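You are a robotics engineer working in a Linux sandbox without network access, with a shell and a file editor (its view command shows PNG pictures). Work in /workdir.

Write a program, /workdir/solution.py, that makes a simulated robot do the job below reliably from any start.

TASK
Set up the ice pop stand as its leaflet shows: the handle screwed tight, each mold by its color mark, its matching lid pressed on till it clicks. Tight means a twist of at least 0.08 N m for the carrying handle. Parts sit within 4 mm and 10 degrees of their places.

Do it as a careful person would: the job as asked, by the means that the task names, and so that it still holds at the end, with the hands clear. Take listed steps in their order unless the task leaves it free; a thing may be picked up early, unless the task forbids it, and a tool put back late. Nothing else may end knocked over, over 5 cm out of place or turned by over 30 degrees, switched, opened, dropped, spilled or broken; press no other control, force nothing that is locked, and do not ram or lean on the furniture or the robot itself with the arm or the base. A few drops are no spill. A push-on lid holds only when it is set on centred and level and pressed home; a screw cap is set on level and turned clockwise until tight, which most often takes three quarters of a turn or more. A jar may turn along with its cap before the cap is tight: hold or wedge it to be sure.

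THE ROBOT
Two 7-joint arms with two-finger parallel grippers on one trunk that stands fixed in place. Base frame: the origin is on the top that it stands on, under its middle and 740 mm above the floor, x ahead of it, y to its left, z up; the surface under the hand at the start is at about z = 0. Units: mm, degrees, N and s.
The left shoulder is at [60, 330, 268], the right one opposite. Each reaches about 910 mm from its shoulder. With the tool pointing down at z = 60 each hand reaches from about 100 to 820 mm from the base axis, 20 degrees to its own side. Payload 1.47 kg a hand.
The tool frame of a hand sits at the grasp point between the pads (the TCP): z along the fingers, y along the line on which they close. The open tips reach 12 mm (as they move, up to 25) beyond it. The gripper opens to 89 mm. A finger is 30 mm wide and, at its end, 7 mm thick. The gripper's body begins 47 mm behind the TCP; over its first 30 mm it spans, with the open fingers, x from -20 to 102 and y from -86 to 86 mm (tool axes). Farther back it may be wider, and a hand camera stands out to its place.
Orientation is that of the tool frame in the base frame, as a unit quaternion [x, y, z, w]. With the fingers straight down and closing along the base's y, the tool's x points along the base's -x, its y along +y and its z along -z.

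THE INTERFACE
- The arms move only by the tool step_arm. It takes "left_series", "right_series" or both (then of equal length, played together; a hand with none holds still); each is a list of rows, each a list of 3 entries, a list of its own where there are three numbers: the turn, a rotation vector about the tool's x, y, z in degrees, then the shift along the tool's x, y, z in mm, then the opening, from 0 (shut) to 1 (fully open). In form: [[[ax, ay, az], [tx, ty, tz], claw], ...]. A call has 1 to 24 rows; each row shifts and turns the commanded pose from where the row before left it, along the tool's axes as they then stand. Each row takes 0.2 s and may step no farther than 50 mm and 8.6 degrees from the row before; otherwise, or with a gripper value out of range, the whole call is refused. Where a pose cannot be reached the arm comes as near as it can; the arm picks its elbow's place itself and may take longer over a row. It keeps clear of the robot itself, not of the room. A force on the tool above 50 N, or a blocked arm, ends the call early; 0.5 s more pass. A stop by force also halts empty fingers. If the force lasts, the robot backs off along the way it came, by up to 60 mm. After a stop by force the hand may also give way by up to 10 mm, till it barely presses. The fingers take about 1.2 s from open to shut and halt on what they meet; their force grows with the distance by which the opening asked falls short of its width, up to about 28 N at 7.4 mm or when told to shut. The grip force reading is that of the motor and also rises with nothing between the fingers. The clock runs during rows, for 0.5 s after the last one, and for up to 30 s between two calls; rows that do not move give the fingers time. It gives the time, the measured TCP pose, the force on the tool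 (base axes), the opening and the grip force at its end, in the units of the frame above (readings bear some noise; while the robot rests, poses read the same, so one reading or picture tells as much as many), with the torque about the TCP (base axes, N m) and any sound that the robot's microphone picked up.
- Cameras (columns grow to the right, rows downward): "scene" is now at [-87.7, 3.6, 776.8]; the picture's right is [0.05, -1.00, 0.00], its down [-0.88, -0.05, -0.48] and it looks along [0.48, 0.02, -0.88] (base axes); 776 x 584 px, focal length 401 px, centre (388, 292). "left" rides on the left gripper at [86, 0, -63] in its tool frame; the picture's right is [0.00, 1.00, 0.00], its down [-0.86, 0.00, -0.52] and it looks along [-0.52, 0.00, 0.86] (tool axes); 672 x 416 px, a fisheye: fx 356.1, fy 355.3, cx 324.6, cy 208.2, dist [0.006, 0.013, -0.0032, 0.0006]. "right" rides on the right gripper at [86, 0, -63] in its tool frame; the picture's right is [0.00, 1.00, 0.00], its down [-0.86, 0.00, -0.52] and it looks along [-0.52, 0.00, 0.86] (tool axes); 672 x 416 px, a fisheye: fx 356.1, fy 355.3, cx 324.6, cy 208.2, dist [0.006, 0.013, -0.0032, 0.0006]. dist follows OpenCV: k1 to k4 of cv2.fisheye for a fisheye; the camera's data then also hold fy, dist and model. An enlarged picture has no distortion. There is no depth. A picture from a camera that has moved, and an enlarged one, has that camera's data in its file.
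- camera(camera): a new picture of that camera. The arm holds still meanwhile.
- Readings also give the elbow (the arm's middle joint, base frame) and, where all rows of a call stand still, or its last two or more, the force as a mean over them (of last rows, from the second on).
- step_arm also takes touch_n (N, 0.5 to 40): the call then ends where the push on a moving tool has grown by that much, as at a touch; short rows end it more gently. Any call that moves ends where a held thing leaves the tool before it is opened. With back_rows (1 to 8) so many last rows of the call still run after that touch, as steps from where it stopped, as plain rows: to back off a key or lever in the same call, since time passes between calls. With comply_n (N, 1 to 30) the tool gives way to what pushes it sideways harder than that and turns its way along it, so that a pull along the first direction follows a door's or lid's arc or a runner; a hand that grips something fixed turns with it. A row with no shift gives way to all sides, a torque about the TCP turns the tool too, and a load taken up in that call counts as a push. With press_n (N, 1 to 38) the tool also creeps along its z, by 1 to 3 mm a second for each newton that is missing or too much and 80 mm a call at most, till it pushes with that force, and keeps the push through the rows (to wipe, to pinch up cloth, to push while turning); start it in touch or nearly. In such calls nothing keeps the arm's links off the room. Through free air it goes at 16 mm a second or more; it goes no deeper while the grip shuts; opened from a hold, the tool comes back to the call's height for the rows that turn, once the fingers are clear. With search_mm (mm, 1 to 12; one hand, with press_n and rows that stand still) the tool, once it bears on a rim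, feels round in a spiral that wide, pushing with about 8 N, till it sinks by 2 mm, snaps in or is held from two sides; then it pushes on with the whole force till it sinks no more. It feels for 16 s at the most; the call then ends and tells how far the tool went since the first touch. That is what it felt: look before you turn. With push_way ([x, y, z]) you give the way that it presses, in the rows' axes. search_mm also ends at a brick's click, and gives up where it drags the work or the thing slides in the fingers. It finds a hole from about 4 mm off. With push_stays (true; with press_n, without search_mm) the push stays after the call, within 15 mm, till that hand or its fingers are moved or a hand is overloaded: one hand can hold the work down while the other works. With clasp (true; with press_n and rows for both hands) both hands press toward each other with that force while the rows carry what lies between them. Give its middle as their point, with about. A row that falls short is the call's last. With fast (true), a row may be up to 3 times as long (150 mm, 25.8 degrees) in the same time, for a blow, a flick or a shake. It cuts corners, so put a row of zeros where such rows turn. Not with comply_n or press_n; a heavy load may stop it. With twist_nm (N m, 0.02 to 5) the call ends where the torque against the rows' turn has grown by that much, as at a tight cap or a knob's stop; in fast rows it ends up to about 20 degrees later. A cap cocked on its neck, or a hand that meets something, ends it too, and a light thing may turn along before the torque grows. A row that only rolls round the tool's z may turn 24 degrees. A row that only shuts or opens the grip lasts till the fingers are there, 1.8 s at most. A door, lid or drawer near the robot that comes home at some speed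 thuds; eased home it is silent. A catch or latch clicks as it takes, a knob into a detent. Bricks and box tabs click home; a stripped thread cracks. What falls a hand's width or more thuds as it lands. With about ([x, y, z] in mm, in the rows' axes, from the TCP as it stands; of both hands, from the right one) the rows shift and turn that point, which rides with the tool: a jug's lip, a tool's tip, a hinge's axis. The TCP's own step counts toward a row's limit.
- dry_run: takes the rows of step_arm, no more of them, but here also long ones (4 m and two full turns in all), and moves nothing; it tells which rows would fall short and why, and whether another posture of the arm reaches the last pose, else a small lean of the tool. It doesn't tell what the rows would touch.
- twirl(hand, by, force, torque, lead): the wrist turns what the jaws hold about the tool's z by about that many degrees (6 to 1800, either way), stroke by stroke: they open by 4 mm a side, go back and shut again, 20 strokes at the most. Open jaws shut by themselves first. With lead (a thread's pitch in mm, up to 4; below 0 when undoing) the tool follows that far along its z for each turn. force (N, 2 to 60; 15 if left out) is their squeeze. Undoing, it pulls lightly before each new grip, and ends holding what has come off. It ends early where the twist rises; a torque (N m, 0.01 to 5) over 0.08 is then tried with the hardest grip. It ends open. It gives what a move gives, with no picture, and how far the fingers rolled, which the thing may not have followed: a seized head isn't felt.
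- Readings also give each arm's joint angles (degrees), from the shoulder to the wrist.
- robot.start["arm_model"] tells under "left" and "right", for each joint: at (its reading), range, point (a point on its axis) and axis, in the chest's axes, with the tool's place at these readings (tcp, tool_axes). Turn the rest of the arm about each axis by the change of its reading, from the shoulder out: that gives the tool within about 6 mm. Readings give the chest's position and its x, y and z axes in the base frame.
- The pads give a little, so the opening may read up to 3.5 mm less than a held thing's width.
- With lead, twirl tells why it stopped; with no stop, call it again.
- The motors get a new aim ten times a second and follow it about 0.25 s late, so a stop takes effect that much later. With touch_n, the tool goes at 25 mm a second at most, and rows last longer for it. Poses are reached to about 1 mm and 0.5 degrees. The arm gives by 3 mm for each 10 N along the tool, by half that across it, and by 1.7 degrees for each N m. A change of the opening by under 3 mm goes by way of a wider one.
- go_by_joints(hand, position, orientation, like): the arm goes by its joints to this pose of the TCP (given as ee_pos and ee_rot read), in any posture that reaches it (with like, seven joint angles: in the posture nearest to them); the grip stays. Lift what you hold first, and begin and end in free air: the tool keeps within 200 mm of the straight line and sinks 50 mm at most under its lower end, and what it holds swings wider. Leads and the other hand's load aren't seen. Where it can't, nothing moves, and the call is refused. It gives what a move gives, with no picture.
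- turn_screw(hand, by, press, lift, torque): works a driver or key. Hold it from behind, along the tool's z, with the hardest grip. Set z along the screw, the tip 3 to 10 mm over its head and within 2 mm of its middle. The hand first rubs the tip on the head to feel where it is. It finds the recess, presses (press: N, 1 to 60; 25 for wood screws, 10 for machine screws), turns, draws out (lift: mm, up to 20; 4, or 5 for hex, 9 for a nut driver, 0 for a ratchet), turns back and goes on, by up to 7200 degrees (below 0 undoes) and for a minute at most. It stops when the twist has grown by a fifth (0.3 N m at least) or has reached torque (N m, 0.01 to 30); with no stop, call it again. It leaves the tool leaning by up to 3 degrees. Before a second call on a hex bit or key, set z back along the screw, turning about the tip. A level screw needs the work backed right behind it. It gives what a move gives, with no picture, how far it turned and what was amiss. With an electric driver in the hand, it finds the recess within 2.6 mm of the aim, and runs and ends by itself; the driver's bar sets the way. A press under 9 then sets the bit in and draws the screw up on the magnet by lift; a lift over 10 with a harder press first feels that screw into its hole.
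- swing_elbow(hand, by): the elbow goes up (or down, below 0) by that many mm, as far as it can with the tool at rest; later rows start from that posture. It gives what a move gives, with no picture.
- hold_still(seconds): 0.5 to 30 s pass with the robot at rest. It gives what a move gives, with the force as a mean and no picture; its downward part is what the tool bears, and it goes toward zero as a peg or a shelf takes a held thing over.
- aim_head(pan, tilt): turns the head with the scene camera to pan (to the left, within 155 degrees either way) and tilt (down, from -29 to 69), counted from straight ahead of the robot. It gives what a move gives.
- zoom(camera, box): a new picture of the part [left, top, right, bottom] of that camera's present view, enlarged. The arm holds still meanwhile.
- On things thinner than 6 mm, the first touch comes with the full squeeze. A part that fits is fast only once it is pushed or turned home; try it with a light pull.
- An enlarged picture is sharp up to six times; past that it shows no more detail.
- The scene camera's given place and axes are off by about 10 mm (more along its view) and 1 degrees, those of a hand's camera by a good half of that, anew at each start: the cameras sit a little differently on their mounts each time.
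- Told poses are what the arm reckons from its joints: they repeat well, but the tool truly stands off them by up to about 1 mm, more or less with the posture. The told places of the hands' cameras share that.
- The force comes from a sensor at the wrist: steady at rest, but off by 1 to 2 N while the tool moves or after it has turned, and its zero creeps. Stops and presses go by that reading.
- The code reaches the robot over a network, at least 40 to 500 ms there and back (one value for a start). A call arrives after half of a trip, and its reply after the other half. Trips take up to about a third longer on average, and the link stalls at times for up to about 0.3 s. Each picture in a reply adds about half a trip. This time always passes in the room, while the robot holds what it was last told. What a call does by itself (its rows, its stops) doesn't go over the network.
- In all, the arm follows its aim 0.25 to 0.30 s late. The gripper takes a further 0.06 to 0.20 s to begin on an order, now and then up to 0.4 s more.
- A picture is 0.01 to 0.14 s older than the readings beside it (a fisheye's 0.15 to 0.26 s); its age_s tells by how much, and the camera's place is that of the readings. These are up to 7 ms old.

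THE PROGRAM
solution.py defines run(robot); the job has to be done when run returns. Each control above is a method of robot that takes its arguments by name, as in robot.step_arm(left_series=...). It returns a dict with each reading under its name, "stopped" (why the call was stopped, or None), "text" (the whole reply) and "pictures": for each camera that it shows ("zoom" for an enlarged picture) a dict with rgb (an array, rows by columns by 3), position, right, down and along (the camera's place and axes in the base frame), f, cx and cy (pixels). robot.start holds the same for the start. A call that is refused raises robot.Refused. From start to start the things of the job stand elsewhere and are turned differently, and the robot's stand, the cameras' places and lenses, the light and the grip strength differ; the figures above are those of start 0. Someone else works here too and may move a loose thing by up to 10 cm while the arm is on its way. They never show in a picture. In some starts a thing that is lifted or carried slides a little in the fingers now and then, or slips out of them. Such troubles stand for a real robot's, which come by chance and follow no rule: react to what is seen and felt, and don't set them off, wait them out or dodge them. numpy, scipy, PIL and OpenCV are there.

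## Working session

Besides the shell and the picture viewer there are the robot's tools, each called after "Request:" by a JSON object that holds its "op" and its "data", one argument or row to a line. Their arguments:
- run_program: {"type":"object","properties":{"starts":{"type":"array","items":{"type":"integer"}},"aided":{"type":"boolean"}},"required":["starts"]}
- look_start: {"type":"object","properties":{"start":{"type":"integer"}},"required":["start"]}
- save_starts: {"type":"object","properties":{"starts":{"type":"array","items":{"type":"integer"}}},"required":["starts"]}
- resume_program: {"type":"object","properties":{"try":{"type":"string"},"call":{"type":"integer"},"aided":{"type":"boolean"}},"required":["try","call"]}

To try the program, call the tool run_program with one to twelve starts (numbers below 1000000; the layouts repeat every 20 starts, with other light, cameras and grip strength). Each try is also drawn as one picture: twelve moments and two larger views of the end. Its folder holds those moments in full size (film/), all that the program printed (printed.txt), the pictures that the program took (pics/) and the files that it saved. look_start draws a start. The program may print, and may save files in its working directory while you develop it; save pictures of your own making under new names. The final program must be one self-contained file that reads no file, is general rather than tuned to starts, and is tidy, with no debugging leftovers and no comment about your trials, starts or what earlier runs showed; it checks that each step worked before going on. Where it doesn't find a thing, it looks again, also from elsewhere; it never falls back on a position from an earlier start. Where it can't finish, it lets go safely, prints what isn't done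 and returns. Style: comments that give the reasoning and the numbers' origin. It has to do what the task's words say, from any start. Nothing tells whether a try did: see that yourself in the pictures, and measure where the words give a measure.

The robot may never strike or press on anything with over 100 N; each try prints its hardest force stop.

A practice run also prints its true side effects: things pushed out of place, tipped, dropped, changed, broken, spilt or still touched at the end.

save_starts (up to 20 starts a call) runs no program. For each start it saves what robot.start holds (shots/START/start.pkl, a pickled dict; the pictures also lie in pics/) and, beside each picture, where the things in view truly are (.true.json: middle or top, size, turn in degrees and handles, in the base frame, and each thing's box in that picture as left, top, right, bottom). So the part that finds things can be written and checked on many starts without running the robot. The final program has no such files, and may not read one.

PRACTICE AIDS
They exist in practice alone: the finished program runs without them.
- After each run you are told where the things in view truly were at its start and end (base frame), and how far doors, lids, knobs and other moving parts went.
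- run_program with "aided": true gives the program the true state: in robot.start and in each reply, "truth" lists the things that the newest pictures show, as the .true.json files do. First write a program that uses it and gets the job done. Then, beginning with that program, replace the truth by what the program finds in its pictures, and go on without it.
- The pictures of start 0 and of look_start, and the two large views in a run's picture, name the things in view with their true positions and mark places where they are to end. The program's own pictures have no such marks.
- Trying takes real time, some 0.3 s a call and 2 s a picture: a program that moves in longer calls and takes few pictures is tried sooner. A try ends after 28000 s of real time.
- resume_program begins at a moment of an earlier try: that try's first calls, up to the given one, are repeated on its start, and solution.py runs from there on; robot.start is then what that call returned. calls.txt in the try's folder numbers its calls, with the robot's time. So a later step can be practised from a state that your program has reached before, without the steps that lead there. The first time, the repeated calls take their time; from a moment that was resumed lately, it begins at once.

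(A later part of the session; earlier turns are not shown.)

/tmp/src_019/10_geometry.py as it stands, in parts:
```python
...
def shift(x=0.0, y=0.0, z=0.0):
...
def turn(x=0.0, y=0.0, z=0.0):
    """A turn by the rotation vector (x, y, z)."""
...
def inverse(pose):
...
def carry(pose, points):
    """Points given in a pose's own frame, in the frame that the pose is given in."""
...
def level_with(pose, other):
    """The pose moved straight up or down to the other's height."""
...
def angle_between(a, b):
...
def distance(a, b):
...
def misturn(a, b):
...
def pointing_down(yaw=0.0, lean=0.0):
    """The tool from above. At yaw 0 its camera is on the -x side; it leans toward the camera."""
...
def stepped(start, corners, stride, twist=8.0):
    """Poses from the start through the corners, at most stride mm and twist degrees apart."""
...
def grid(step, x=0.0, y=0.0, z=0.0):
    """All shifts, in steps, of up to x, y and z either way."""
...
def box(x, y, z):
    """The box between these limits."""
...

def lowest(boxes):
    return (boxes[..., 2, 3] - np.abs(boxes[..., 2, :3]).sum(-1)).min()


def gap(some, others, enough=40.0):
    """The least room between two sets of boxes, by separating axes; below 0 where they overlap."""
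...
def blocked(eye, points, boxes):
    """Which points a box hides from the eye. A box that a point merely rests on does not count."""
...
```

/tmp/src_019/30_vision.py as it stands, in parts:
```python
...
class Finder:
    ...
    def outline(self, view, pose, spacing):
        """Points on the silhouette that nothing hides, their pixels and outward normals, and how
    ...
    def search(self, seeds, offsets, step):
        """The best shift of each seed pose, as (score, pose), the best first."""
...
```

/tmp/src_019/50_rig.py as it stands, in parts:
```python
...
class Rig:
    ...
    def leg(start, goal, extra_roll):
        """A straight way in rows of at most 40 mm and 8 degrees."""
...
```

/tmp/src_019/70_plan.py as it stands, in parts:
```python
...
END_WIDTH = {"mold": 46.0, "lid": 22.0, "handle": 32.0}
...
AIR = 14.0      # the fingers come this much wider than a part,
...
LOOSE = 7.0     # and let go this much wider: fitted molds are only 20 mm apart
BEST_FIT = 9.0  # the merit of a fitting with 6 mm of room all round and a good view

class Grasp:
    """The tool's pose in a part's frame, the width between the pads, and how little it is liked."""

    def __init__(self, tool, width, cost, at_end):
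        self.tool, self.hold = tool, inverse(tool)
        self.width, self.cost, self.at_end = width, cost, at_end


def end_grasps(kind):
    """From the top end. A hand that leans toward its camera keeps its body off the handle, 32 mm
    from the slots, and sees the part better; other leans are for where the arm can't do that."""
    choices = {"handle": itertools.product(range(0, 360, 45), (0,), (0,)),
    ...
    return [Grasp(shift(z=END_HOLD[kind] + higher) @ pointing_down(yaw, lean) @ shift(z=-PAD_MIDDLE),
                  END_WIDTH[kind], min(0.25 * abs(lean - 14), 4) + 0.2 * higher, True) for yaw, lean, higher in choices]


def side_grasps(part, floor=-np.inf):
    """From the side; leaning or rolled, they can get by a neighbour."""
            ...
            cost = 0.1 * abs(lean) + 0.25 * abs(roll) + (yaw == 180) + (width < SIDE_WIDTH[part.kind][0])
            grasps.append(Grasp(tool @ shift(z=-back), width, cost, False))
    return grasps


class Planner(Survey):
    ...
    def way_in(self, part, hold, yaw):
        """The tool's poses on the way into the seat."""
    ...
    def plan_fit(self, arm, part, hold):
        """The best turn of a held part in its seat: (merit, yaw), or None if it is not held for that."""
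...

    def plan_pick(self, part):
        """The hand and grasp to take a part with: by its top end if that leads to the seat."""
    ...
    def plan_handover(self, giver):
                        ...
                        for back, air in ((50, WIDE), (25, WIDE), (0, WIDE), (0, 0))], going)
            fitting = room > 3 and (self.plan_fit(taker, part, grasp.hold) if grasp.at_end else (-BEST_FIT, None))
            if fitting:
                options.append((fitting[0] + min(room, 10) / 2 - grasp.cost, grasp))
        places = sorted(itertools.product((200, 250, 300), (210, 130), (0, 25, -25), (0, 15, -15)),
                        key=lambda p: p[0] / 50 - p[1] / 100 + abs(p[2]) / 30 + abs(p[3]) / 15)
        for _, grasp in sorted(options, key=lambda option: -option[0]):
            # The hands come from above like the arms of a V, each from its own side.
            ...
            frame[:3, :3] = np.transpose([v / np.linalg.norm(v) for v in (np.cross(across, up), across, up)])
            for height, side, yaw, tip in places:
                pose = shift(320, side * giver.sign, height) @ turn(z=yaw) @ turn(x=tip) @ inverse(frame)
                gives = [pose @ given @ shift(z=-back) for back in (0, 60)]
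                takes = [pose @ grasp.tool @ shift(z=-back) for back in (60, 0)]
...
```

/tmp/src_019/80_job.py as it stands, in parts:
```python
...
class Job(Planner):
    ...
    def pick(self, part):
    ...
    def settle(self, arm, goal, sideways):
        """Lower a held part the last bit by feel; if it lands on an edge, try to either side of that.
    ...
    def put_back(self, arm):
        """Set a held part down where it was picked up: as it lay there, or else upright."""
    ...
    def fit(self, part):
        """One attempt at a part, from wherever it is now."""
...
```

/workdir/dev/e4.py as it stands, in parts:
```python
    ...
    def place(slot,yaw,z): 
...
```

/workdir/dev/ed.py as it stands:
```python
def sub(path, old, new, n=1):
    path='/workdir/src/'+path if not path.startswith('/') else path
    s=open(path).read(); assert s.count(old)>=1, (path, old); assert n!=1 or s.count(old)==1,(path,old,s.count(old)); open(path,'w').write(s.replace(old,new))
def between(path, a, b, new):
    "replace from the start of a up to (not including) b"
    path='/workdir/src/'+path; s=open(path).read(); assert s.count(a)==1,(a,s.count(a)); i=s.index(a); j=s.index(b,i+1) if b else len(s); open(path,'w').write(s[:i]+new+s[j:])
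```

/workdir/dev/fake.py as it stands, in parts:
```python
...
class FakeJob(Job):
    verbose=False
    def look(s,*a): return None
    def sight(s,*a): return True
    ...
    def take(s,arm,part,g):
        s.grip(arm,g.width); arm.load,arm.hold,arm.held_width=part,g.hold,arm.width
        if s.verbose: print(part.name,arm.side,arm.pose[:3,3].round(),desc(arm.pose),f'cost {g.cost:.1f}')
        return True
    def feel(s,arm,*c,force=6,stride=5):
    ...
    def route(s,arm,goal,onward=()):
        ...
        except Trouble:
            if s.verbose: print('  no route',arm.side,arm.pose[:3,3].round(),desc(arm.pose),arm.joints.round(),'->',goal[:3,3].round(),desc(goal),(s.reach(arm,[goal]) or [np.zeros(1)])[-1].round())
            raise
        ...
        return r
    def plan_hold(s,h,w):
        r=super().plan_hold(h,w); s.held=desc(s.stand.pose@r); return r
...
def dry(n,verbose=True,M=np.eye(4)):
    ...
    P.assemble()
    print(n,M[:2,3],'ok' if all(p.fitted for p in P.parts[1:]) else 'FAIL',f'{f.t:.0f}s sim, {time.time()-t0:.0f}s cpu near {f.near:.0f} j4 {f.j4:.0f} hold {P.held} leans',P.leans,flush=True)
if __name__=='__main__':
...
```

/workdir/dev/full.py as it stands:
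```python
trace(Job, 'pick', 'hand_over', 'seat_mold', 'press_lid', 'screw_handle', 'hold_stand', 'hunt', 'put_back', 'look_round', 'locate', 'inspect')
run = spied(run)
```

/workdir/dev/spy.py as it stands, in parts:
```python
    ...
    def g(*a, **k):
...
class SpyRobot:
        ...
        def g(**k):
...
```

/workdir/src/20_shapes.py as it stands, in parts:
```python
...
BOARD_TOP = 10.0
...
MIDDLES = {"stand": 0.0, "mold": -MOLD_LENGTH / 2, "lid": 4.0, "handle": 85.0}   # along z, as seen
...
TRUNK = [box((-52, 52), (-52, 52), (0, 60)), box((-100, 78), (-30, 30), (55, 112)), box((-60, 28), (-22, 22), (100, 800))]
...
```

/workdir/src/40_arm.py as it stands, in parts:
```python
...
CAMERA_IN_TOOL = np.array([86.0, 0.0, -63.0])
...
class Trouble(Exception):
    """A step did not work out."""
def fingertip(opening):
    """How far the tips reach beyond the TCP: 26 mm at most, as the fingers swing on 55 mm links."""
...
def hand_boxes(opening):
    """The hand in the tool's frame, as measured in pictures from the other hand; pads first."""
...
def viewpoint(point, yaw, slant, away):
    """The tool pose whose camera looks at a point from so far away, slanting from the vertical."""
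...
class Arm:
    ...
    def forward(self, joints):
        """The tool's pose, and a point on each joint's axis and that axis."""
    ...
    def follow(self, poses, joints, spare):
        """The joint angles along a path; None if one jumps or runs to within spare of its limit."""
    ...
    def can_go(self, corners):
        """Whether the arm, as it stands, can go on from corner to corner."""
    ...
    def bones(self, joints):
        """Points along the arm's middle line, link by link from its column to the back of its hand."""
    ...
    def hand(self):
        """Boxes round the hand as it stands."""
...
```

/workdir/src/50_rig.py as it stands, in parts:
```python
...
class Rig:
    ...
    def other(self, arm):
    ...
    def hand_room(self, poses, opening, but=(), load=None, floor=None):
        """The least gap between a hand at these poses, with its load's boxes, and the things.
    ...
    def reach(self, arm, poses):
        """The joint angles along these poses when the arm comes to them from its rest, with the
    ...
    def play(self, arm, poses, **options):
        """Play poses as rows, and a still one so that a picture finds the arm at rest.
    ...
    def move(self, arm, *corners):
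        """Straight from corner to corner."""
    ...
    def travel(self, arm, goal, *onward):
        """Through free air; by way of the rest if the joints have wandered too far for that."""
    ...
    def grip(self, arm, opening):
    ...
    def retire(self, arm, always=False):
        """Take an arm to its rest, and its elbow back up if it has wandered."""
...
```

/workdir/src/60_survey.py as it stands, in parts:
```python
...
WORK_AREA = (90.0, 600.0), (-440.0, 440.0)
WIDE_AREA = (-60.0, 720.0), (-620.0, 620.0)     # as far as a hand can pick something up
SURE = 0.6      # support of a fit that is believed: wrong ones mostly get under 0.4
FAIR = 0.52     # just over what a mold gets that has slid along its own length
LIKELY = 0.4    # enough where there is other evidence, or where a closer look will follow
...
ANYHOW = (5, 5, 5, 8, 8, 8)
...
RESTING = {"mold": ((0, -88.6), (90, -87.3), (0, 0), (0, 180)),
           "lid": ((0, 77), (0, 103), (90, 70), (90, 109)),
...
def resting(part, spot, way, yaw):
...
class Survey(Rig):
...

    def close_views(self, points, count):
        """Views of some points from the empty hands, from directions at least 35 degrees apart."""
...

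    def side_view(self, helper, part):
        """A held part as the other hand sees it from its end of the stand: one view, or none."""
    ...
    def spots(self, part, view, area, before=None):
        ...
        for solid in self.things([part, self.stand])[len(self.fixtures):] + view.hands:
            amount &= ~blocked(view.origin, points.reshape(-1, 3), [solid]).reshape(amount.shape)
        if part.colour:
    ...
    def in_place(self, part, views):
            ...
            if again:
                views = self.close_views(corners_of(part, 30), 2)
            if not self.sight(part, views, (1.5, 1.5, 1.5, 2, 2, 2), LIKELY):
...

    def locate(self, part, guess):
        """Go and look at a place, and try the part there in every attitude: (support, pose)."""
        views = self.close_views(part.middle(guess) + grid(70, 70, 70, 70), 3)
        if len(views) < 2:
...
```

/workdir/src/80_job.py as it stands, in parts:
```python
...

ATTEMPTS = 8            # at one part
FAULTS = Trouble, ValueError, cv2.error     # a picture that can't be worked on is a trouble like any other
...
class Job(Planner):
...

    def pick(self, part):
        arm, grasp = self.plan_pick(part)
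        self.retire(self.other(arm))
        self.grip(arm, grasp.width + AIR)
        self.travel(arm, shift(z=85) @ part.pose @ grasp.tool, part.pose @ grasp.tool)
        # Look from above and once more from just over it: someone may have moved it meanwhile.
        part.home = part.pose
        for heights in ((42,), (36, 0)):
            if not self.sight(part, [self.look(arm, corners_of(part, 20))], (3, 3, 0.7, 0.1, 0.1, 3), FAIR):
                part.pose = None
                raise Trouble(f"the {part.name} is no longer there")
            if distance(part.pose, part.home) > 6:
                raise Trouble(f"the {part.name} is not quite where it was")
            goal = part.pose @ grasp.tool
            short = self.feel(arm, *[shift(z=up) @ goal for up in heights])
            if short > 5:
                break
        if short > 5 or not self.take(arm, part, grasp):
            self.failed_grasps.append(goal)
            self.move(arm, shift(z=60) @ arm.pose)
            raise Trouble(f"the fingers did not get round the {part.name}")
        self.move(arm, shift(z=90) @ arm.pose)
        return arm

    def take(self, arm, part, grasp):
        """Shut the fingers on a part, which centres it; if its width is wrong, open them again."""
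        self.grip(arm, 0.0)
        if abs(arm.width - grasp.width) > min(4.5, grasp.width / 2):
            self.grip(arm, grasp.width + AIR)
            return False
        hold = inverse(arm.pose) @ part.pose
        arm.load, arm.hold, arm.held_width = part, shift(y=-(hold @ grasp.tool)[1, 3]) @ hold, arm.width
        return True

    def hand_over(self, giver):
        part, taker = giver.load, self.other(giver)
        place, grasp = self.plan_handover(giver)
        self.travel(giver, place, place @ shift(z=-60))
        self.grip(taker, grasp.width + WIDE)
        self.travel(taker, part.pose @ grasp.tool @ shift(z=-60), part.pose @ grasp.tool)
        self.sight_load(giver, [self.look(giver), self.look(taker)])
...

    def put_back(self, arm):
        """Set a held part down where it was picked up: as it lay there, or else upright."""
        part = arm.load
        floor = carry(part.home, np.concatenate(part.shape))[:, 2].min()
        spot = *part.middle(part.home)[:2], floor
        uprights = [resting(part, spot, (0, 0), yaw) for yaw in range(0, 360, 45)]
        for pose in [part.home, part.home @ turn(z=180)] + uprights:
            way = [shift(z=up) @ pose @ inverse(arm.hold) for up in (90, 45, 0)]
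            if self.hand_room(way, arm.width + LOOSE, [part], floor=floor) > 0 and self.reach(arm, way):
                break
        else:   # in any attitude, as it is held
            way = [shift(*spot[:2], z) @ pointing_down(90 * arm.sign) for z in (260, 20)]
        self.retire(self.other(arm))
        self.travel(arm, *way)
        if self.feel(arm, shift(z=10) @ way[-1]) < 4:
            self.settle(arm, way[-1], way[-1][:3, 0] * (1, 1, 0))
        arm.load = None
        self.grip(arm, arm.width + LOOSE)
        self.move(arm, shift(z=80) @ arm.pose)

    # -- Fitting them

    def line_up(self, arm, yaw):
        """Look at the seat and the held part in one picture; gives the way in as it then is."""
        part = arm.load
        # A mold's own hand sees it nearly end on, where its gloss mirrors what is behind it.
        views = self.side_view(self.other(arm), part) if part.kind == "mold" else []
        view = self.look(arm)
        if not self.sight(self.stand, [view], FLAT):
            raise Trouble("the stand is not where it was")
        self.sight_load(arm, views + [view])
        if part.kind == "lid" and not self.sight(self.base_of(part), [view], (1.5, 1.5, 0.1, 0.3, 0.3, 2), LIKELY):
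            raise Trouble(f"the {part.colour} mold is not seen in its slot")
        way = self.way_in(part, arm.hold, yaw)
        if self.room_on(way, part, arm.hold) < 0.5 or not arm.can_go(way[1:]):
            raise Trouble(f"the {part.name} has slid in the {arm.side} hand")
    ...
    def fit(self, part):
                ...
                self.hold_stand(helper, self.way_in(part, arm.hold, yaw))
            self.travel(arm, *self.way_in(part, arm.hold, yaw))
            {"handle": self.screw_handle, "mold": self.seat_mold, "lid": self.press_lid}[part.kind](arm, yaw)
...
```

```bash
cd /workdir/dev && cat > /tmp/e.py <<'E'
from ed import *
# ---------------- survey
between('60_survey.py','    def close_views','    def side_view','''    def close_views(self, points, count, part):
        """Views of some points round a part from the empty hands: from directions that are at
        least 35 degrees apart and in which little is in the way."""
        middle, options, views = (points.min(0) + points.max(0)) / 2, [], []
        probes, things = middle + grid(15, 30, 30) + (0, 0, 12), self.things([part]) + TRUNK
        for arm, slant, yaw in itertools.product(self.arms, (30, 10, 45), (0, 45, 90, 135, 180, 240, 300)):
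            goal = viewpoint(middle, yaw * arm.sign, slant, 290)
            hidden = blocked(carry(goal, CAMERA_IN_TOOL), probes, things).mean()
            options.append((hidden + 0.15 * (arm.sign * middle[1] < 0) + abs(slant - 30) / 400, arm, goal))
        for _, arm, goal in sorted(options, key=lambda option: option[0]):
            sight = carry(goal, CAMERA_IN_TOOL) - middle
            if (len(views) < count and not arm.load
                    and all(angle_between(sight, view.origin - middle) > 35 for view in views)
                    and self.hand_room([goal], arm.width) > 25 and self.reach(arm, [goal])):
                self.retire(self.other(arm))
                self.travel(arm, goal)
                views.append(self.look(arm, points))
        return views

''')
sub('60_survey.py','self.close_views(corners_of(part, 30), 2)','self.close_views(corners_of(part, 30), 2, part)')
sub('60_survey.py','grid(70, 70, 70, 70), 3)','grid(70, 70, 70, 70), 3, part)')
sub('60_survey.py','''            amount &= ~blocked(view.origin, points.reshape(-1, 3), [solid]).reshape(amount.shape)''',
 '''            amount &= ~blocked(view.origin, points.reshape(-1, 3), [grown(solid, 4)]).reshape(amount.shape)''')
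sub('10_geometry.py','''def lowest(boxes):''','''def grown(solid, margin):
    return solid @ np.diag([*(1 + margin / np.linalg.norm(solid[:3, :3], axis=0)), 1.0])


def lowest(boxes):''')
between('60_survey.py','    def locate(self',None,'''    def could_be(self, part, pose):
        """Whether a pose leaves room for the other parts: a mold can pass for its lid, and the
        other way round. A lid's plug and stick don't count, since they go into a mold."""
        others = [solid for other in self.parts[1:] if other is not part and other.pose is not None
                  for solid in other.pose @ other.solid[:2]]
        return gap(pose @ part.solid[:2], others) > -8

    def locate(self, part, guess):
        """Go and look at a place, and try the part there in every attitude: (support, pose)."""
        views = self.close_views(part.middle(guess) + grid(70, 70, 70, 70), 3, part)
        if len(views) < 2:
            return 0.0, guess
        finder = self.finder(part, views)

        def best(seeds, within, tries):
            """The best fit near some seeds; end for end, a part has much the same outline."""
            pose = finder.best(seeds, grid(3, *[within] * 3), 3, ANYHOW, tries=tries)[1]
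            flipped = [pose @ shift(z=MIDDLES[part.kind]) @ turn(y=180) @ shift(z=along - MIDDLES[part.kind])
                       for along in (-30, -15, 0, 15, 30)]
            fits = [finder.fit(pose, ANYHOW), finder.best(flipped, grid(3, 9, 9, 9), 3, ANYHOW)]
            return [fit for fit in fits if self.could_be(part, fit[1])]

        fits = [(0.0, guess)] + best([guess], 15, 1)
        if max(support for support, _ in fits) < 0.8:
            seeds = [shift(*part.middle(guess)) @ turn(z=yaw) @ turn(y=tilt) @ turn(z=roll)
                     @ shift(z=-MIDDLES[part.kind]) for tilt in range(0, 181, 18)
                     for yaw in np.arange(0, 360, 18 / max(np.sin(np.radians(tilt)), 0.05))
                     for roll in range(0, 180 if part.colour else 1, 45)]
            found = (pose for _, pose in finder.search(seeds, grid(7, 35, 35, 35), 7) if self.could_be(part, pose))
            seeds = [turned(part, pose, *change) for pose in itertools.islice(found, 6) for change in grid(9, 9, 9, 9)]
            fits += best(seeds, 6, 5) if seeds else []
        return max(fits, key=lambda fit: fit[0])

    def lookouts(self, part):
        """Views to seek a lost part in, each with its area and the same view from before, if any:
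        from the head, then from the hands, which see what it can't."""
        for area in (WORK_AREA, WIDE_AREA):
            yield self.overview(area), area, self.first_looks[area]
        for y in (0, 260, -260):
            for view in self.close_views(grid(170, 170, 170) + (330, y, 0), 2, part):
                yield view, WIDE_AREA, None

    def hunt(self, part):
        """Find a lost part, however it lies."""
        tried = []
        for view, area, before in self.lookouts(part):
            spots = self.spots(part, view, area, before)
            # It may also have dropped into its seat, or back to where it came from.
            guesses = self.candidates(part, [view], spots, RESTING[part.kind])
            guesses += [self.seat(part)] + ([] if part.home is None else [part.home])
            fits = sorted((self.finder(part, [view]).fit(guess, ANYHOW) for guess in guesses), key=lambda fit: -fit[0])
            guesses = [pose for support, pose in fits if support > 0.3 and self.could_be(part, pose)][:2]
            # Wedged or half hidden, it fits no way of resting, but it still shows as a patch.
            if len(spots) and (part.colour or before is not None):
                guesses.insert(1, resting(part, spots[0], RESTING[part.kind][-1 if part is self.handle else 0], 0))
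            for guess in guesses:
                if all(np.linalg.norm(part.middle(guess) - spot) > 25 for spot in tried):
                    tried.append(part.middle(guess))
                    support, pose = self.locate(part, guess)
                    if support > SURE:
                        part.pose = pose
                        return
        raise Trouble(f"the {part.name} was not found")


''')

# ---------------- plan
between('70_plan.py','class Grasp:','def end_grasps','''class Grasp:
    """The tool's pose in a part's frame, the width between the pads, and how little it is liked.
    Its style is "end", "side" or "rough"."""

    def __init__(self, tool, width, cost, style):
        self.tool, self.hold = tool, inverse(tool)
        self.width, self.cost, self.style = width, cost, style
        self.opening = width + (LOOSE if style == "rough" else AIR)


''')
sub('70_plan.py','''                  END_WIDTH[kind], min(0.25 * abs(lean - 14), 4) + 0.2 * higher, True) for yaw, lean, higher in choices]''',
'''                  END_WIDTH[kind], min(0.25 * abs(lean - 14), 4) + 0.2 * higher, "end")
            for yaw, lean, higher in choices]''')
sub('70_plan.py','''width, cost, False))
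    return grasps
''','''width, cost, "side"))
    return grasps


def rough_grasps(part):
    """Anywhere along a part, from any side, and by less of it: good for getting it out of a tight place."""
    grasps, body = [], np.concatenate([carry(solid, grid(0.25, 1, 1, 1)) for solid in part.solid])
    for along, side, yaw, lean, roll in itertools.product(
            np.linspace(body[:, 2].min() + 8, body[:, 2].max() - 8, 6), range(0, 360, 90), (0, 180),
            range(-90, 90, 15), (0, 12, -12, 24, -24)):
        tool = shift(z=along) @ turn(z=side) @ turn(y=90) @ turn(x=roll) @ pointing_down(yaw, lean)
        slant = angle_between((part.pose @ tool)[:3, 2], (0, 0, -1))
        if slant < 65:
            between = carry(inverse(tool), body)
            between = between[np.abs(between[:, 0]) < 16]
            for bite in (22, 14, 8):
                tips = between[:, 2].min() + bite
                across = between[between[:, 2] < tips, 1]
                width = np.ptp(across)
                off_middle = abs(along - MIDDLES[part.kind])
                grasps.append(Grasp(tool @ shift(0, across.min() + width / 2, tips - fingertip(width)), width,
                                    abs(roll) / 8 + slant / 25 + off_middle / 20 + 40 / bite, "rough"))
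    return grasps


def steepest(tool):
    """The most upright direction along the pads' faces, which is the way to come to a part."""
    way = (0, 0, 1) - tool[2, 1] * tool[:3, 1]
    return way / np.linalg.norm(way)
''')
between('70_plan.py','    def plan_pick','    def plan_hold','''    def pick_options(self, part, grasps, floor):
        """Grasps with room to come to them, for each hand: (merit, arm, grasp, way up), the best first."""
        options = []
        for grasp in grasps:
            tool = part.pose @ grasp.tool
            if self.hand_room([tool], grasp.opening, [part], floor=floor) < 1:
                continue
            failures = sum(distance(tool, failed) < 15 and angle_between(tool[:3, 2], failed[:3, 2]) < 14
                           for failed in self.failed_grasps)
            for up in (steepest(tool), -tool[:3, 2])[:1 + (grasp.style == "rough")]:
                poses = [shift(*(up * height)) @ tool for height in range(90, -1, -15)]
                room = min(self.hand_room(poses, opening, [part], floor=floor)
                           for opening in (grasp.opening, grasp.width))
                if room > 1:
                    merit = min(room, 9) - grasp.cost + 20 * (grasp.style == "end") - 6 * failures
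                    options += [(merit + 0.02 * arm.sign * tool[1, 3], arm, grasp, poses) for arm in self.arms]
                    break
        return sorted(options, key=lambda option: -option[0])

    def plan_pick(self, part):
        """The hand, grasp and way down to take a part with: by its top end if that leads to the seat,
        else by its side. If it is boxed in, or these have failed, any grasp will do."""
        floor = carry(part.pose, np.concatenate(part.shape))[:, 2].min()
        lifted = np.array([shift(z=up) @ part.pose for up in range(15, 90, 15)])[:, None] @ part.solid
        grasps = end_grasps(part.kind) + (side_grasps(part, floor) if gap(lifted, self.things([part])) > -3 else [])
        grasps = [grasp for grasp in grasps if angle_between((part.pose @ grasp.tool)[:3, 2], (0, 0, -1)) < 50]
        best, takeovers = None, {}
        for merit, arm, grasp, poses in self.pick_options(part, grasps, floor):
            if best and best[0] >= merit + BEST_FIT:
                break
            if grasp.style == "end":
                fitting = self.plan_fit(arm, part, grasp.hold)
            else:
                if arm not in takeovers:
                    fittings = [self.plan_fit(self.other(arm), part, end.hold) for end in end_grasps(part.kind)]
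                    takeovers[arm] = max(filter(None, fittings), default=None)
                fitting = takeovers[arm]
            if fitting and (not best or merit + fitting[0] > best[0]) and self.reach(arm, poses):
                best = merit + fitting[0], arm, grasp, poses
        failures = sum(np.linalg.norm(failed[:3, 3] - part.middle()) < 60 for failed in self.failed_grasps)
        if not best or failures >= 3:
            solid = part.pose @ part.solid
            for option in self.pick_options(part, rough_grasps(part), min(floor, BOARD_TOP) + 1):
                _, arm, grasp, poses = option
                if gap(np.array(poses)[:, None] @ hand_boxes(grasp.opening), solid) > 0 and self.reach(arm, poses):
                    best = option
                    break
        if not best:
            raise Trouble(f"there is no room to take the {part.name}")
        return best[1:]

    def ways_out(self, arm):
        """Ways to lift a held part from among other things, those first that graze least."""
        part, options = arm.load, []
        axes = [*np.eye(3)[:2], part.pose[:3, 2], arm.pose[:3, 2]]
        for aside in [np.zeros(3)] + [axis * length for axis in axes for length in (15, -15, 40, -40)]:
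            corners = [shift(*aside) @ shift(z=up) @ arm.pose for up in (2, 110)]
            poses = stepped(arm.pose, corners, 10)
            if aside[2] > -2 and self.hand_room(poses, arm.width, [part], floor=0) > -1 and arm.can_go(corners):
                grazing = sum(-gap(pose @ arm.hold @ part.solid, self.things([part]), enough=1.0) for pose in poses)
                options.append((grazing + len(poses) + np.linalg.norm(aside) / 10, corners))
        return [corners for _, corners in sorted(options, key=lambda option: option[0])]

    def plan_rest(self, arm):
        """The way down to where a held part can be left: where it came from, or else on free ground,
        in one of its ways to rest or just as it is held."""
        part, poses = arm.load, []
        spots = grid(25, 75, 350) + (self.rack[0, 3] - 125, self.rack[1, 3], BOARD_TOP)     # short of the rails
        merits = [gap(shift(*spot) @ box((-70, 70), (-70, 70), (0, 80)), self.things([part]) + TRUNK)
                  - np.linalg.norm(spot[:2] - (260, 220 * arm.sign)) / 8 for spot in spots]
        for spot in spots[np.argsort(merits)[:-5:-1]]:
            poses += [resting(part, spot, way, yaw) for way in RESTING[part.kind] for yaw in range(0, 360, 45)]
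        for spot, lean, yaw in itertools.product(spots[np.argsort(merits)[:-3:-1]], (0, 30, -30), range(0, 360, 90)):
            held = pointing_down(yaw, lean) @ arm.hold
            poses.append(shift(*spot) @ shift(z=-lowest(held @ part.solid)) @ held)
        for pose in ([] if part.home is None else [part.home]) + poses:
            for spin in range(0, 360, 180 if part.colour else 30):
                way = [shift(z=up) @ pose @ turn(z=spin) @ inverse(arm.hold) for up in (90, 45, 0)]
                if (angle_between(way[0][:3, 2], (0, 0, -1)) < 55
                        and self.hand_room(way, arm.width + LOOSE, [part], floor=BOARD_TOP - 3) > 0
                        and self.reach(arm, way)):
                    return way
        raise Trouble(f"there is no room to set the {part.name} down")

''')
sub('70_plan.py','if grasp.at_end else (-BEST_FIT, None))','if grasp.style == "end" else (-BEST_FIT, 0))')
between('70_plan.py','        places = sorted(itertools','        for _, grasp in sorted(options','''        # Low and well out to one side, where a part that falls lands on open ground.
        places = sorted(itertools.product((130, 160, 200, 250, 300), (240, 200, 130), (285, 330), (0, 25, -25), (0, 15, -15)),
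                        key=lambda p: p[0] / 50 - p[1] / 50 + p[2] / 100 + abs(p[3]) / 30 + abs(p[4]) / 15)
''')
sub('70_plan.py','''            for height, side, yaw, tip in places:
                pose = shift(320, side * giver.sign, height) @ turn(z=yaw) @ turn(x=tip) @ inverse(frame)
''','''            for height, side, ahead, yaw, tip in places:
                pose = shift(ahead, self.rack[1, 3] + side * giver.sign, height) @ turn(z=yaw) @ turn(x=tip) @ inverse(frame)
''')

# ---------------- job
sub('80_job.py','ATTEMPTS = 8 ','ATTEMPTS = 12')
between('80_job.py','    def pick(self','    def hand_over','''    def pick(self, part):
        arm, grasp, way = self.plan_pick(part)
        up = (way[0] - way[-1])[:3, 3] / distance(way[0], way[-1])
        self.retire(self.other(arm))
        self.grip(arm, grasp.opening)
        self.travel(arm, shift(*(85 * up)) @ way[-1], way[-1])
        # Look from above and once more from just over it: someone may have moved it meanwhile.
        part.home = part.pose
        for heights in ((42,), (36, 0)):
            view = self.look(arm, corners_of(part, 20))
            if not self.sight(part, [view], (3, 3, 0.7, 0.1, 0.1, 3), LIKELY if grasp.style == "rough" else FAIR):
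                part.pose = None
                raise Trouble(f"the {part.name} is no longer there")
            if distance(part.pose, part.home) > 6:
                raise Trouble(f"the {part.name} is not quite where it was")
            goal = part.pose @ grasp.tool
            short = self.feel(arm, *[shift(*(height * up)) @ goal for height in heights])
            if short > 5:
                break
        if short > 5 or not self.take(arm, part, grasp) or not self.lift(arm, grasp):
            self.failed_grasps.append(goal)
            self.move(arm, shift(*(60 * up)) @ arm.pose)
            raise Trouble(f"the fingers did not get the {part.name} up")
        if grasp.style == "rough":
            part.home = None
            self.put_back(arm)
            raise Trouble(f"the {part.name} was boxed in, and has been laid on free ground")
        return arm

    def take(self, arm, part, grasp):
        """Shut the fingers on a part, which centres it; if its width is wrong, open them again."""
        opening = arm.opening
        self.grip(arm, 0.0)
        # In a rough grasp the part may turn its narrow way.
        narrowest = 1.5 if grasp.style == "rough" else max(grasp.width - 4.5, grasp.width / 2)
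        if not narrowest < arm.width < grasp.width + 4.5:
            self.grip(arm, opening)
            return False
        hold = inverse(arm.pose) @ part.pose
        arm.load, arm.hold, arm.held_width = part, shift(y=-(hold @ grasp.tool)[1, 3]) @ hold, arm.width
        return True

    def lift(self, arm, grasp):
        """Lift what has been taken; from a tight place by feel, and if it won't come, let go."""
        if grasp.style != "rough":
            self.move(arm, shift(z=90) @ arm.pose)
            return True
        start = arm.pose
        for corners in self.ways_out(arm)[:4]:
            if self.feel(arm, *corners, force=10.0) < 4:
                return True
            self.feel(arm, start, force=10.0)
        arm.load = None
        self.grip(arm, grasp.opening)
        return False

''')
between('80_job.py','    def put_back','    # -- Fitting them','''    def put_back(self, arm):
        """Set a held part down by feel. It may tip over then, so it has to be found anew."""
        part = arm.load
        try:
            way = self.plan_rest(arm)
            self.retire(self.other(arm))
            self.travel(arm, *way)
        except Trouble:
            if not arm.load:
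                raise
            way = [level_with(arm.pose, shift(z=20))]   # with no way to a better place, straight down
        if self.feel(arm, shift(z=10) @ way[-1]) < 4:
            self.settle(arm, way[-1], way[-1][:3, 0] * (1, 1, 0))
        arm.load, part.home, part.pose = None, part.pose, None
        self.grip(arm, arm.width + AIR)
        self.move(arm, shift(z=90) @ arm.pose)

    def bring(self, arm, way):
        """Carry a part to its way in. Any large turn is made first, beside the stand and the rack."""
        if misturn(arm.pose, way[0]) > 25:
            x, y, z = arm.pose[:3, 3]
            if abs(y - self.rack[1, 3]) < 180:
                y = self.rack[1, 3] + 200 * arm.sign
            stops = [pose.copy() for pose in (arm.pose, way[0])]
            for stop in stops:
                stop[:3, 3] = np.clip(x, 260, 400), y, max(z, way[0][2, 3] - 30)
            for stop, onward in zip(stops, ((), way)):
                try:
                    poses = self.route(arm, stop, onward)
                except Trouble:
                    break
                self.play(arm, poses)
        self.travel(arm, *way)

''')
sub('80_job.py','self.travel(arm, *self.way_in(part, arm.hold, yaw))','self.bring(arm, self.way_in(part, arm.hold, yaw))')
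sub('/workdir/dev/fake.py',"if s.verbose: print(part.name,arm.side","if s.verbose: print(part.name,g.style,arm.side")
E
PYTHONPATH=. python3 /tmp/e.py && bash build.sh dev/spy.py dev/full.py && time python3 fake.py 7
```

```text
handle end right [ 380. -125.  155.] yaw-0 lean0 cost 3.5
yellow mold side left [356. 308.  41.] yaw1 lean-8 cost 2.0
yellow mold end right [286. 318. 164.] yaw85 lean52 cost 0.2
  no route right [286. 318. 164.] yaw85 lean52 [ 29.  40.  53. 108.  56.  -9. 100.] -> [286. 318. 164.] yaw172 lean15 [0.]
blue mold side left [399. 392.  40.] yaw1 lean14 cost 1.5
blue mold end right [285. 323. 167.] yaw90 lean45 cost 0.2
  no route right [285. 323. 167.] yaw90 lean45 [-67. -41. 127. 102.  95.  37.  94.] -> [285. 323. 167.] yaw172 lean15 [0.]
pink mold side right [ 334. -156.   38.] yaw0 lean-1 cost 0.0
pink mold end left [ 285. -114.  170.] yaw-90 lean38 cost 0.2
purple mold side left [236. 302.  41.] yaw1 lean-16 cost 1.5
purple mold end right [285. 313. 189.] yaw90 lean57 cost 1.5
  no route right [285. 313. 189.] yaw90 lean57 [ 19.  47.  70. 107.  69. -17.  70.] -> [285. 313. 189.] yaw-8 lean8 [0.]
black mold side left [249. -70.  38.] yaw0 lean-1 cost 0.0
black mold end right [285. 318. 164.] yaw90 lean53 cost 0.2
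  no route right [285. 318. 164.] yaw-8 lean15 [ 61.  50.  28.  59. -37.  77. -83.] -> [162. 108. 194.] yaw-8 lean15 [ 21.  -3.  62. 125. -15.  57. -81.]
green mold side left [294. 389.  41.] yaw1 lean-16 cost 1.5
green mold end right [285. 307. 159.] yaw-90 lean-51 cost 3.8
  no route right [285. 307. 169.] yaw-90 lean-51 [  36.   32.   43.  107.   75.   -3. -100.] -> [285. 307. 169.] yaw-8 lean3 [0.]
  no side view of green mold
yellow lid end left [426. 183. 117.] yaw-0 lean12 cost 0.5
blue lid end left [426.  31. 117.] yaw-0 lean12 cost 0.5
pink lid end left [358. 107. 117.] yaw-0 lean12 cost 0.5
purple lid end left [426. 107. 117.] yaw-0 lean12 cost 0.5
black lid end right [362.  31. 117.] yaw180 lean12 cost 0.5
green lid end right [359. 183. 117.] yaw-0 lean5 cost 2.2
7 [0. 0.] ok 605s sim, 15s cpu near 171 j4 171 hold yaw62 lean-50 leans [15, 15, 15, 8, 15, 3, 12, 12, 12, 12, 12, 5]
real	0m15.399s
user	0m15.400s
sys	0m0.096s
```

```bash
cd /workdir/dev && cat > /tmp/e.py <<'E'
from ed import *
between('70_plan.py','        # Low and well out','        for _, grasp in sorted(options','''        # Low and well out to one side, where a part that falls lands on open ground; but farther
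        # than 250 mm across, the other arm is too stretched to work.
        sides = [np.clip(self.rack[1, 3] + side * giver.sign, -250, 250) for side in (240, 200, 130)]
        places = sorted(itertools.product((285, 330), set(sides), (130, 160, 200, 250, 300), (0, 25, -25), (0, 15, -15)),
                        key=lambda p: p[0] / 100 - giver.sign * p[1] / 50 + p[2] / 50 + abs(p[3]) / 30 + abs(p[4]) / 15)
''')
sub('70_plan.py','''            for height, side, ahead, yaw, tip in places:
                pose = shift(ahead, self.rack[1, 3] + side * giver.sign, height) @ turn(z=yaw) @ turn(x=tip) @ inverse(frame)
''','''            for *spot, yaw, tip in places:
                pose = shift(*spot) @ turn(z=yaw) @ turn(x=tip) @ inverse(frame)
''')
sub('/workdir/dev/fake.py',"            if s.verbose: print('  no route'","            s.noroute+=1\n            if s.verbose: print('  no route'")
sub('/workdir/dev/fake.py',"    verbose=False\n","    verbose=False; noroute=0\n")
sub('/workdir/dev/fake.py',"hold {P.held}","noroute {P.noroute} hold {P.held}")
E
PYTHONPATH=. python3 /tmp/e.py && bash build.sh dev/spy.py dev/full.py && (python3 fake.py 0 1 2 3 4 5 6 7 8 9 > /tmp/f1.txt & python3 fake.py 10 11 12 13 14 15 16 17 18 19 > /tmp/f2.txt; wait; cat /tmp/f1.txt /tmp/f2.txt)
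```

```text
Trouble: the right arm has no clear way.
0 [0. 0.] ok 604s sim, 17s cpu near 176 j4 169 noroute 3 hold yaw76 lean-55 leans [15, 15, 15, 15, 15, 15, 12, 12, 12, 12, 12, 12]
Trouble: the right arm has no clear way.
1 [0. 0.] ok 565s sim, 11s cpu near 183 j4 172 noroute 3 hold yaw57 lean-55 leans [15, 15, 15, 15, 15, 15, 12, 12, 12, 12, 12, 12]
Trouble: the right arm has no clear way.
2 [0. 0.] ok 574s sim, 12s cpu near 223 j4 169 noroute 6 hold yaw90 lean-55 leans [15, 15, 15, 15, 15, 15, 12, 12, 12, 12, 12, 12]
Trouble: the right arm has no clear way.
3 [0. 0.] ok 609s sim, 12s cpu near 224 j4 169 noroute 6 hold yaw70 lean-45 leans [15, 15, 15, 15, 15, 15, 12, 12, 12, 12, 12, 12]
Trouble: the right arm has no clear way.
4 [0. 0.] ok 602s sim, 13s cpu near 152 j4 170 noroute 5 hold yaw92 lean-55 leans [15, 15, 15, 15, 15, 15, 12, 12, 12, 12, 12, 12]
5 [0. 0.] ok 585s sim, 11s cpu near 179 j4 171 noroute 1 hold yaw60 lean-45 leans [15, 15, 15, 15, 15, 15, 12, 12, 12, 12, 12, 12]
6 [0. 0.] ok 590s sim, 11s cpu near 177 j4 167 noroute 1 hold yaw90 lean-55 leans [15, 15, 15, 15, 15, 15, 12, 12, 12, 12, 12, 12]
  no side view of green mold
7 [0. 0.] ok 607s sim, 16s cpu near 173 j4 173 noroute 1 hold yaw62 lean-50 leans [15, 15, 15, 8, 15, 3, 12, 12, 12, 12, 12, 5]
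Trouble: the right arm has no clear way.
8 [0. 0.] ok 575s sim, 16s cpu near 150 j4 170 noroute 4 hold yaw91 lean-55 leans [15, 15, 15, 15, 15, 15, 12, 12, 12, 12, 12, 12]
Trouble: the right arm has no clear way.
9 [0. 0.] ok 615s sim, 12s cpu near 180 j4 172 noroute 4 hold yaw60 lean-45 leans [15, 15, 15, 15, 15, 15, 12, 12, 12, 12, 12, 12]
10 [0. 0.] ok 582s sim, 14s cpu near 180 j4 170 noroute 1 hold yaw90 lean-55 leans [15, 15, 15, 15, 15, 15, 12, 12, 12, 12, 12, 12]
Trouble: the right arm has no clear way.
11 [0. 0.] ok 579s sim, 12s cpu near 150 j4 168 noroute 4 hold yaw90 lean-55 leans [15, 15, 15, 15, 15, 15, 12, 12, 12, 12, 12, 12]
12 [0. 0.] ok 595s sim, 12s cpu near 179 j4 171 noroute 2 hold yaw60 lean-45 leans [15, 15, 15, 15, 15, 15, 12, 12, 12, 12, 12, 12]
13 [0. 0.] ok 573s sim, 11s cpu near 177 j4 166 noroute 1 hold yaw90 lean-55 leans [15, 15, 15, 15, 15, 15, 12, 12, 12, 12, 12, 12]
14 [0. 0.] ok 568s sim, 11s cpu near 192 j4 172 noroute 0 hold yaw74 lean-50 leans [15, 15, 15, 15, 15, 15, 12, 12, 12, 12, 12, 12]
  no side view of purple mold
15 [0. 0.] ok 589s sim, 12s cpu near 172 j4 173 noroute 2 hold yaw70 lean-45 leans [15, 15, 15, 15, 15, 15, 12, 12, 12, 12, 12, 12]
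Trouble: the right arm has no clear way.
16 [0. 0.] ok 585s sim, 11s cpu near 149 j4 169 noroute 4 hold yaw89 lean-55 leans [15, 15, 15, 15, 15, 15, 12, 12, 12, 12, 12, 12]
Trouble: the left arm has no clear way.
17 [0. 0.] ok 571s sim, 12s cpu near 167 j4 168 noroute 4 hold yaw86 lean-55 leans [15, 15, 15, 15, 15, 15, 12, 12, 12, 12, 12, 12]
18 [0. 0.] ok 579s sim, 16s cpu near 177 j4 166 noroute 1 hold yaw90 lean-55 leans [15, 15, 15, 15, 15, 15, 12, 12, 12, 12, 12, 12]
19 [0. 0.] ok 588s sim, 10s cpu near 177 j4 166 noroute 1 hold yaw90 lean-55 leans [15, 15, 15, 15, 15, 15, 12, 12, 12, 12, 12, 12]
```

```bash
cd /workdir/dev && for n in 0 8; do python3 fake.py $n | grep -v " lid "; done
```

```text
handle end right [ 399. -214.  155.] yaw45 lean0 cost 3.5
yellow mold side left [355. 207.  38.] yaw4 lean-1 cost 0.0
yellow mold end right [285. 218. 164.] yaw90 lean53 cost 0.2
blue mold side left [393. 297.  40.] yaw4 lean14 cost 1.5
blue mold end right [275. 225. 167.] yaw65 lean45 cost 0.2
pink mold side right [ 334. -256.   38.] yaw0 lean-1 cost 0.0
pink mold end left [ 273. -207.  164.] yaw-65 lean53 cost 0.2
purple mold side left [236. 198.  41.] yaw4 lean-16 cost 1.5
purple mold end right [271. 217. 160.] yaw65 lean60 cost 0.2
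  no route right [271. 217. 164.] yaw-4 lean15 [ -49.  -77.   84.   94.   67.   84. -141.] -> [197. -66. 194.] yaw-4 lean15 [  41.  -42.   30.  157.    7.   56. -115.]
black mold side right [ 256. -173.   44.] yaw180 lean18 cost 4.5
black mold end left [ 331. -200.  190.] yaw-86 lean60 cost 0.2
green mold side left [289. 288.  41.] yaw4 lean-16 cost 1.5
  no route right [ 400. -420.  320.] yaw-135 lean0 [-21. -25.   5. 126.   2.  79. -62.] -> [249. 170. 190.] yaw65 lean60 [-17. -52.  91. 139. 141.  30.  85.]
  no route right [ 400. -420.  320.] yaw-135 lean0 [-15. -25.   0. 126.   0.  79. -60.] -> [249. 170. 190.] yaw65 lean60 [-17. -52.  91. 139. 141.  30.  85.]
Trouble: the right arm has no clear way.
green mold end right [271. 217. 160.] yaw65 lean60 cost 0.2
0 [0. 0.] ok 604s sim, 13s cpu near 176 j4 169 noroute 3 hold yaw76 lean-55 leans [15, 15, 15, 15, 15, 15, 12, 12, 12, 12, 12, 12]
handle end right [ 459. -168.  155.] yaw-0 lean0 cost 3.5
yellow mold side left [410. 195.  41.] yaw-178 lean8 cost 3.0
yellow mold end right [274. 221. 164.] yaw60 lean52 cost 0.2
blue mold side left [452. 280.  40.] yaw-178 lean-14 cost 2.5
blue mold end right [330. 223. 167.] yaw90 lean45 cost 0.2
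pink mold side right [ 384. -256.   38.] yaw180 lean1 cost 1.0
pink mold end left [ 273. -207.  164.] yaw-65 lean53 cost 0.2
purple mold side left [285. 187.  38.] yaw2 lean-1 cost 0.0
purple mold end right [273. 221. 164.] yaw65 lean53 cost 0.2
  no route right [273. 221. 164.] yaw1 lean15 [ -49.  -65.   94.   96.   56.   72. -141.] -> [256. -61. 194.] yaw1 lean15 [  37.  -34.   24.  154.    1.   49. -124.]
  no route right [273. 221. 164.] yaw1 lean15 [ -49.  -65.   94.   96.   56.   72. -141.] -> [ 400. -420.  320.] yaw-135 lean0 [-15. -25.   0. 126.   0.  79. -60.]
Trouble: the right arm has no clear way.
  no route right [ 400. -420.  320.] yaw-135 lean0 [-15. -25.   0. 126.   0.  79. -60.] -> [ 400. -420.  320.] yaw1 lean15 [-61. -45.  30. 137.  31.  73. 137.]
black mold side right [ 299. -170.   38.] yaw-0 lean-1 cost 0.0
black mold end left [ 273. -207.  164.] yaw-65 lean53 cost 0.2
  no route left [253.   5. 167.] yaw1 lean15 [ -18.  -73.   71.  143.   60.   73. -160.] -> [342. 276. 123.] yaw2 lean-1 [-47. -47.  58. 157.  45.  62. 157.]
green mold side left [342. 276.  38.] yaw2 lean-1 cost 0.0
green mold end right [273. 221. 164.] yaw65 lean53 cost 0.2
8 [0. 0.] ok 575s sim, 11s cpu near 150 j4 170 noroute 4 hold yaw91 lean-55 leans [15, 15, 15, 15, 15, 15, 12, 12, 12, 12, 12, 12]
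```

```bash
cd /workdir/dev && cat > /tmp/dbg.py <<'E'
import sys; sys.path.insert(0,'/workdir/dev')
from fake import *
old=FakeJob.route
def route(s,arm,goal,onward=()):
    try: return old(s,arm,goal,onward)
    except Trouble:
        o=s.other(arm)
        for xr in (0,360,-360):
            poses=s.leg(arm.pose,goal,xr); track=arm.follow(poses,arm.joints,spare=5.0)
            if not track: print('     roll',xr,'no track'); continue
            on=arm.follow([goal,*stepped(goal,onward,20)],track[-1],spare=5.0)
            links=np.array([arm.links(j) for j in track]); hand=np.array(poses)[:,None]@hand_boxes(arm.width)
            B=np.array([arm.bones(j) for j in track])
            print('     roll',xr,'onward',bool(on),'end',track[-1].round(),'links-things',round(gap(links,s.things([arm.load]))-15),'links-otherhand',round(gap(links,o.hand())-15),'hand-links',round(gap(hand,o.links(o.joints))-15),'apart',round(cdist(B.reshape(-1,3),o.bones(o.joints).reshape(-1,3)).min()),'col',round(cdist(B[:,3:].reshape(-1,3),B[0,0]).min()),'hand',round(s.hand_room(poses,arm.width,[arm.load])), 'elbow',arm.forward(arm.joints)[1][3].round())
        raise
FakeJob.route=route
for a in sys.argv[1:]: dry(int(a),True)
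E
python3 /tmp/dbg.py 0 8 | grep -E "route|roll|Trouble"
```

```text
  no route right [271. 217. 164.] yaw-4 lean15 [ -49.  -77.   84.   94.   67.   84. -141.] -> [197. -66. 194.] yaw-4 lean15 [  41.  -42.   30.  157.    7.   56. -115.]
     roll 0 onward True end [  -5.  -86.   59.  152.   55.   87. -157.] links-things 25 links-otherhand 25 hand-links 25 apart 206 col 284 hand -7 elbow [-86. -80. 339.]
     roll 360 no track
     roll -360 no track
  no route right [ 400. -420.  320.] yaw-135 lean0 [-21. -25.   5. 126.   2.  79. -62.] -> [249. 170. 190.] yaw65 lean60 [-17. -52.  91. 139. 141.  30.  85.]
     roll 0 onward True end [-17. -59.  90. 140. 139.  34.  92.] links-things 25 links-otherhand 25 hand-links -24 apart 142 col 245 hand -27 elbow [  -9. -299.  556.]
     roll 360 no track
     roll -360 no track
  no route right [ 400. -420.  320.] yaw-135 lean0 [-15. -25.   0. 126.   0.  79. -60.] -> [249. 170. 190.] yaw65 lean60 [-17. -52.  91. 139. 141.  30.  85.]
     roll 0 onward True end [-17. -52.  91. 139. 141.  30.  85.] links-things 25 links-otherhand 25 hand-links -24 apart 142 col 243 hand -27 elbow [ -13. -311.  556.]
     roll 360 no track
     roll -360 no track
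Trouble: the right arm has no clear way.
0 [0. 0.] ok 604s sim, 26s cpu near 176 j4 169 noroute 3 hold yaw76 lean-55 leans [15, 15, 15, 15, 15, 15, 12, 12, 12, 12, 12, 12]
  no route right [273. 221. 164.] yaw1 lean15 [ -49.  -65.   94.   96.   56.   72. -141.] -> [256. -61. 194.] yaw1 lean15 [  37.  -34.   24.  154.    1.   49. -124.]
     roll 0 onward True end [  -9.  -67.   60.  150.   49.   69. -163.] links-things 25 links-otherhand 25 hand-links 25 apart 217 col 291 hand -3 elbow [-76. -95. 389.]
     roll 360 no track
     roll -360 no track
  no route right [273. 221. 164.] yaw1 lean15 [ -49.  -65.   94.   96.   56.   72. -141.] -> [ 400. -420.  320.] yaw-135 lean0 [-15. -25.   0. 126.   0.  79. -60.]
     roll 0 onward True end [-82. -43.  47. 124.  30.  89. -89.] links-things 25 links-otherhand 25 hand-links 25 apart 223 col 347 hand -1 elbow [-76. -95. 389.]
     roll 360 no track
     roll -360 no track
Trouble: the right arm has no clear way.
  no route right [ 400. -420.  320.] yaw-135 lean0 [-15. -25.   0. 126.   0.  79. -60.] -> [ 400. -420.  320.] yaw1 lean15 [-61. -45.  30. 137.  31.  73. 137.]
     roll 0 no track
     roll 360 onward False end [-61. -45.  30. 137.  31.  73. 137.] links-things 25 links-otherhand 25 hand-links 25 apart 479 col 356 hand 40 elbow [ -13. -310.  556.]
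     roll -360 no track
  no route left [253.   5. 167.] yaw1 lean15 [ -18.  -73.   71.  143.   60.   73. -160.] -> [342. 276. 123.] yaw2 lean-1 [-47. -47.  58. 157.  45.  62. 157.]
     roll 0 no track
     roll 360 no track
     roll -360 onward True end [ -75. -100.   67.  152.   73.  110.  134.] links-things 25 links-otherhand 25 hand-links 25 apart 366 col 267 hand -14 elbow [-187.  200.  372.]
8 [0. 0.] ok 575s sim, 25s cpu near 150 j4 170 noroute 4 hold yaw91 lean-55 leans [15, 15, 15, 15, 15, 15, 12, 12, 12, 12, 12, 12]
```

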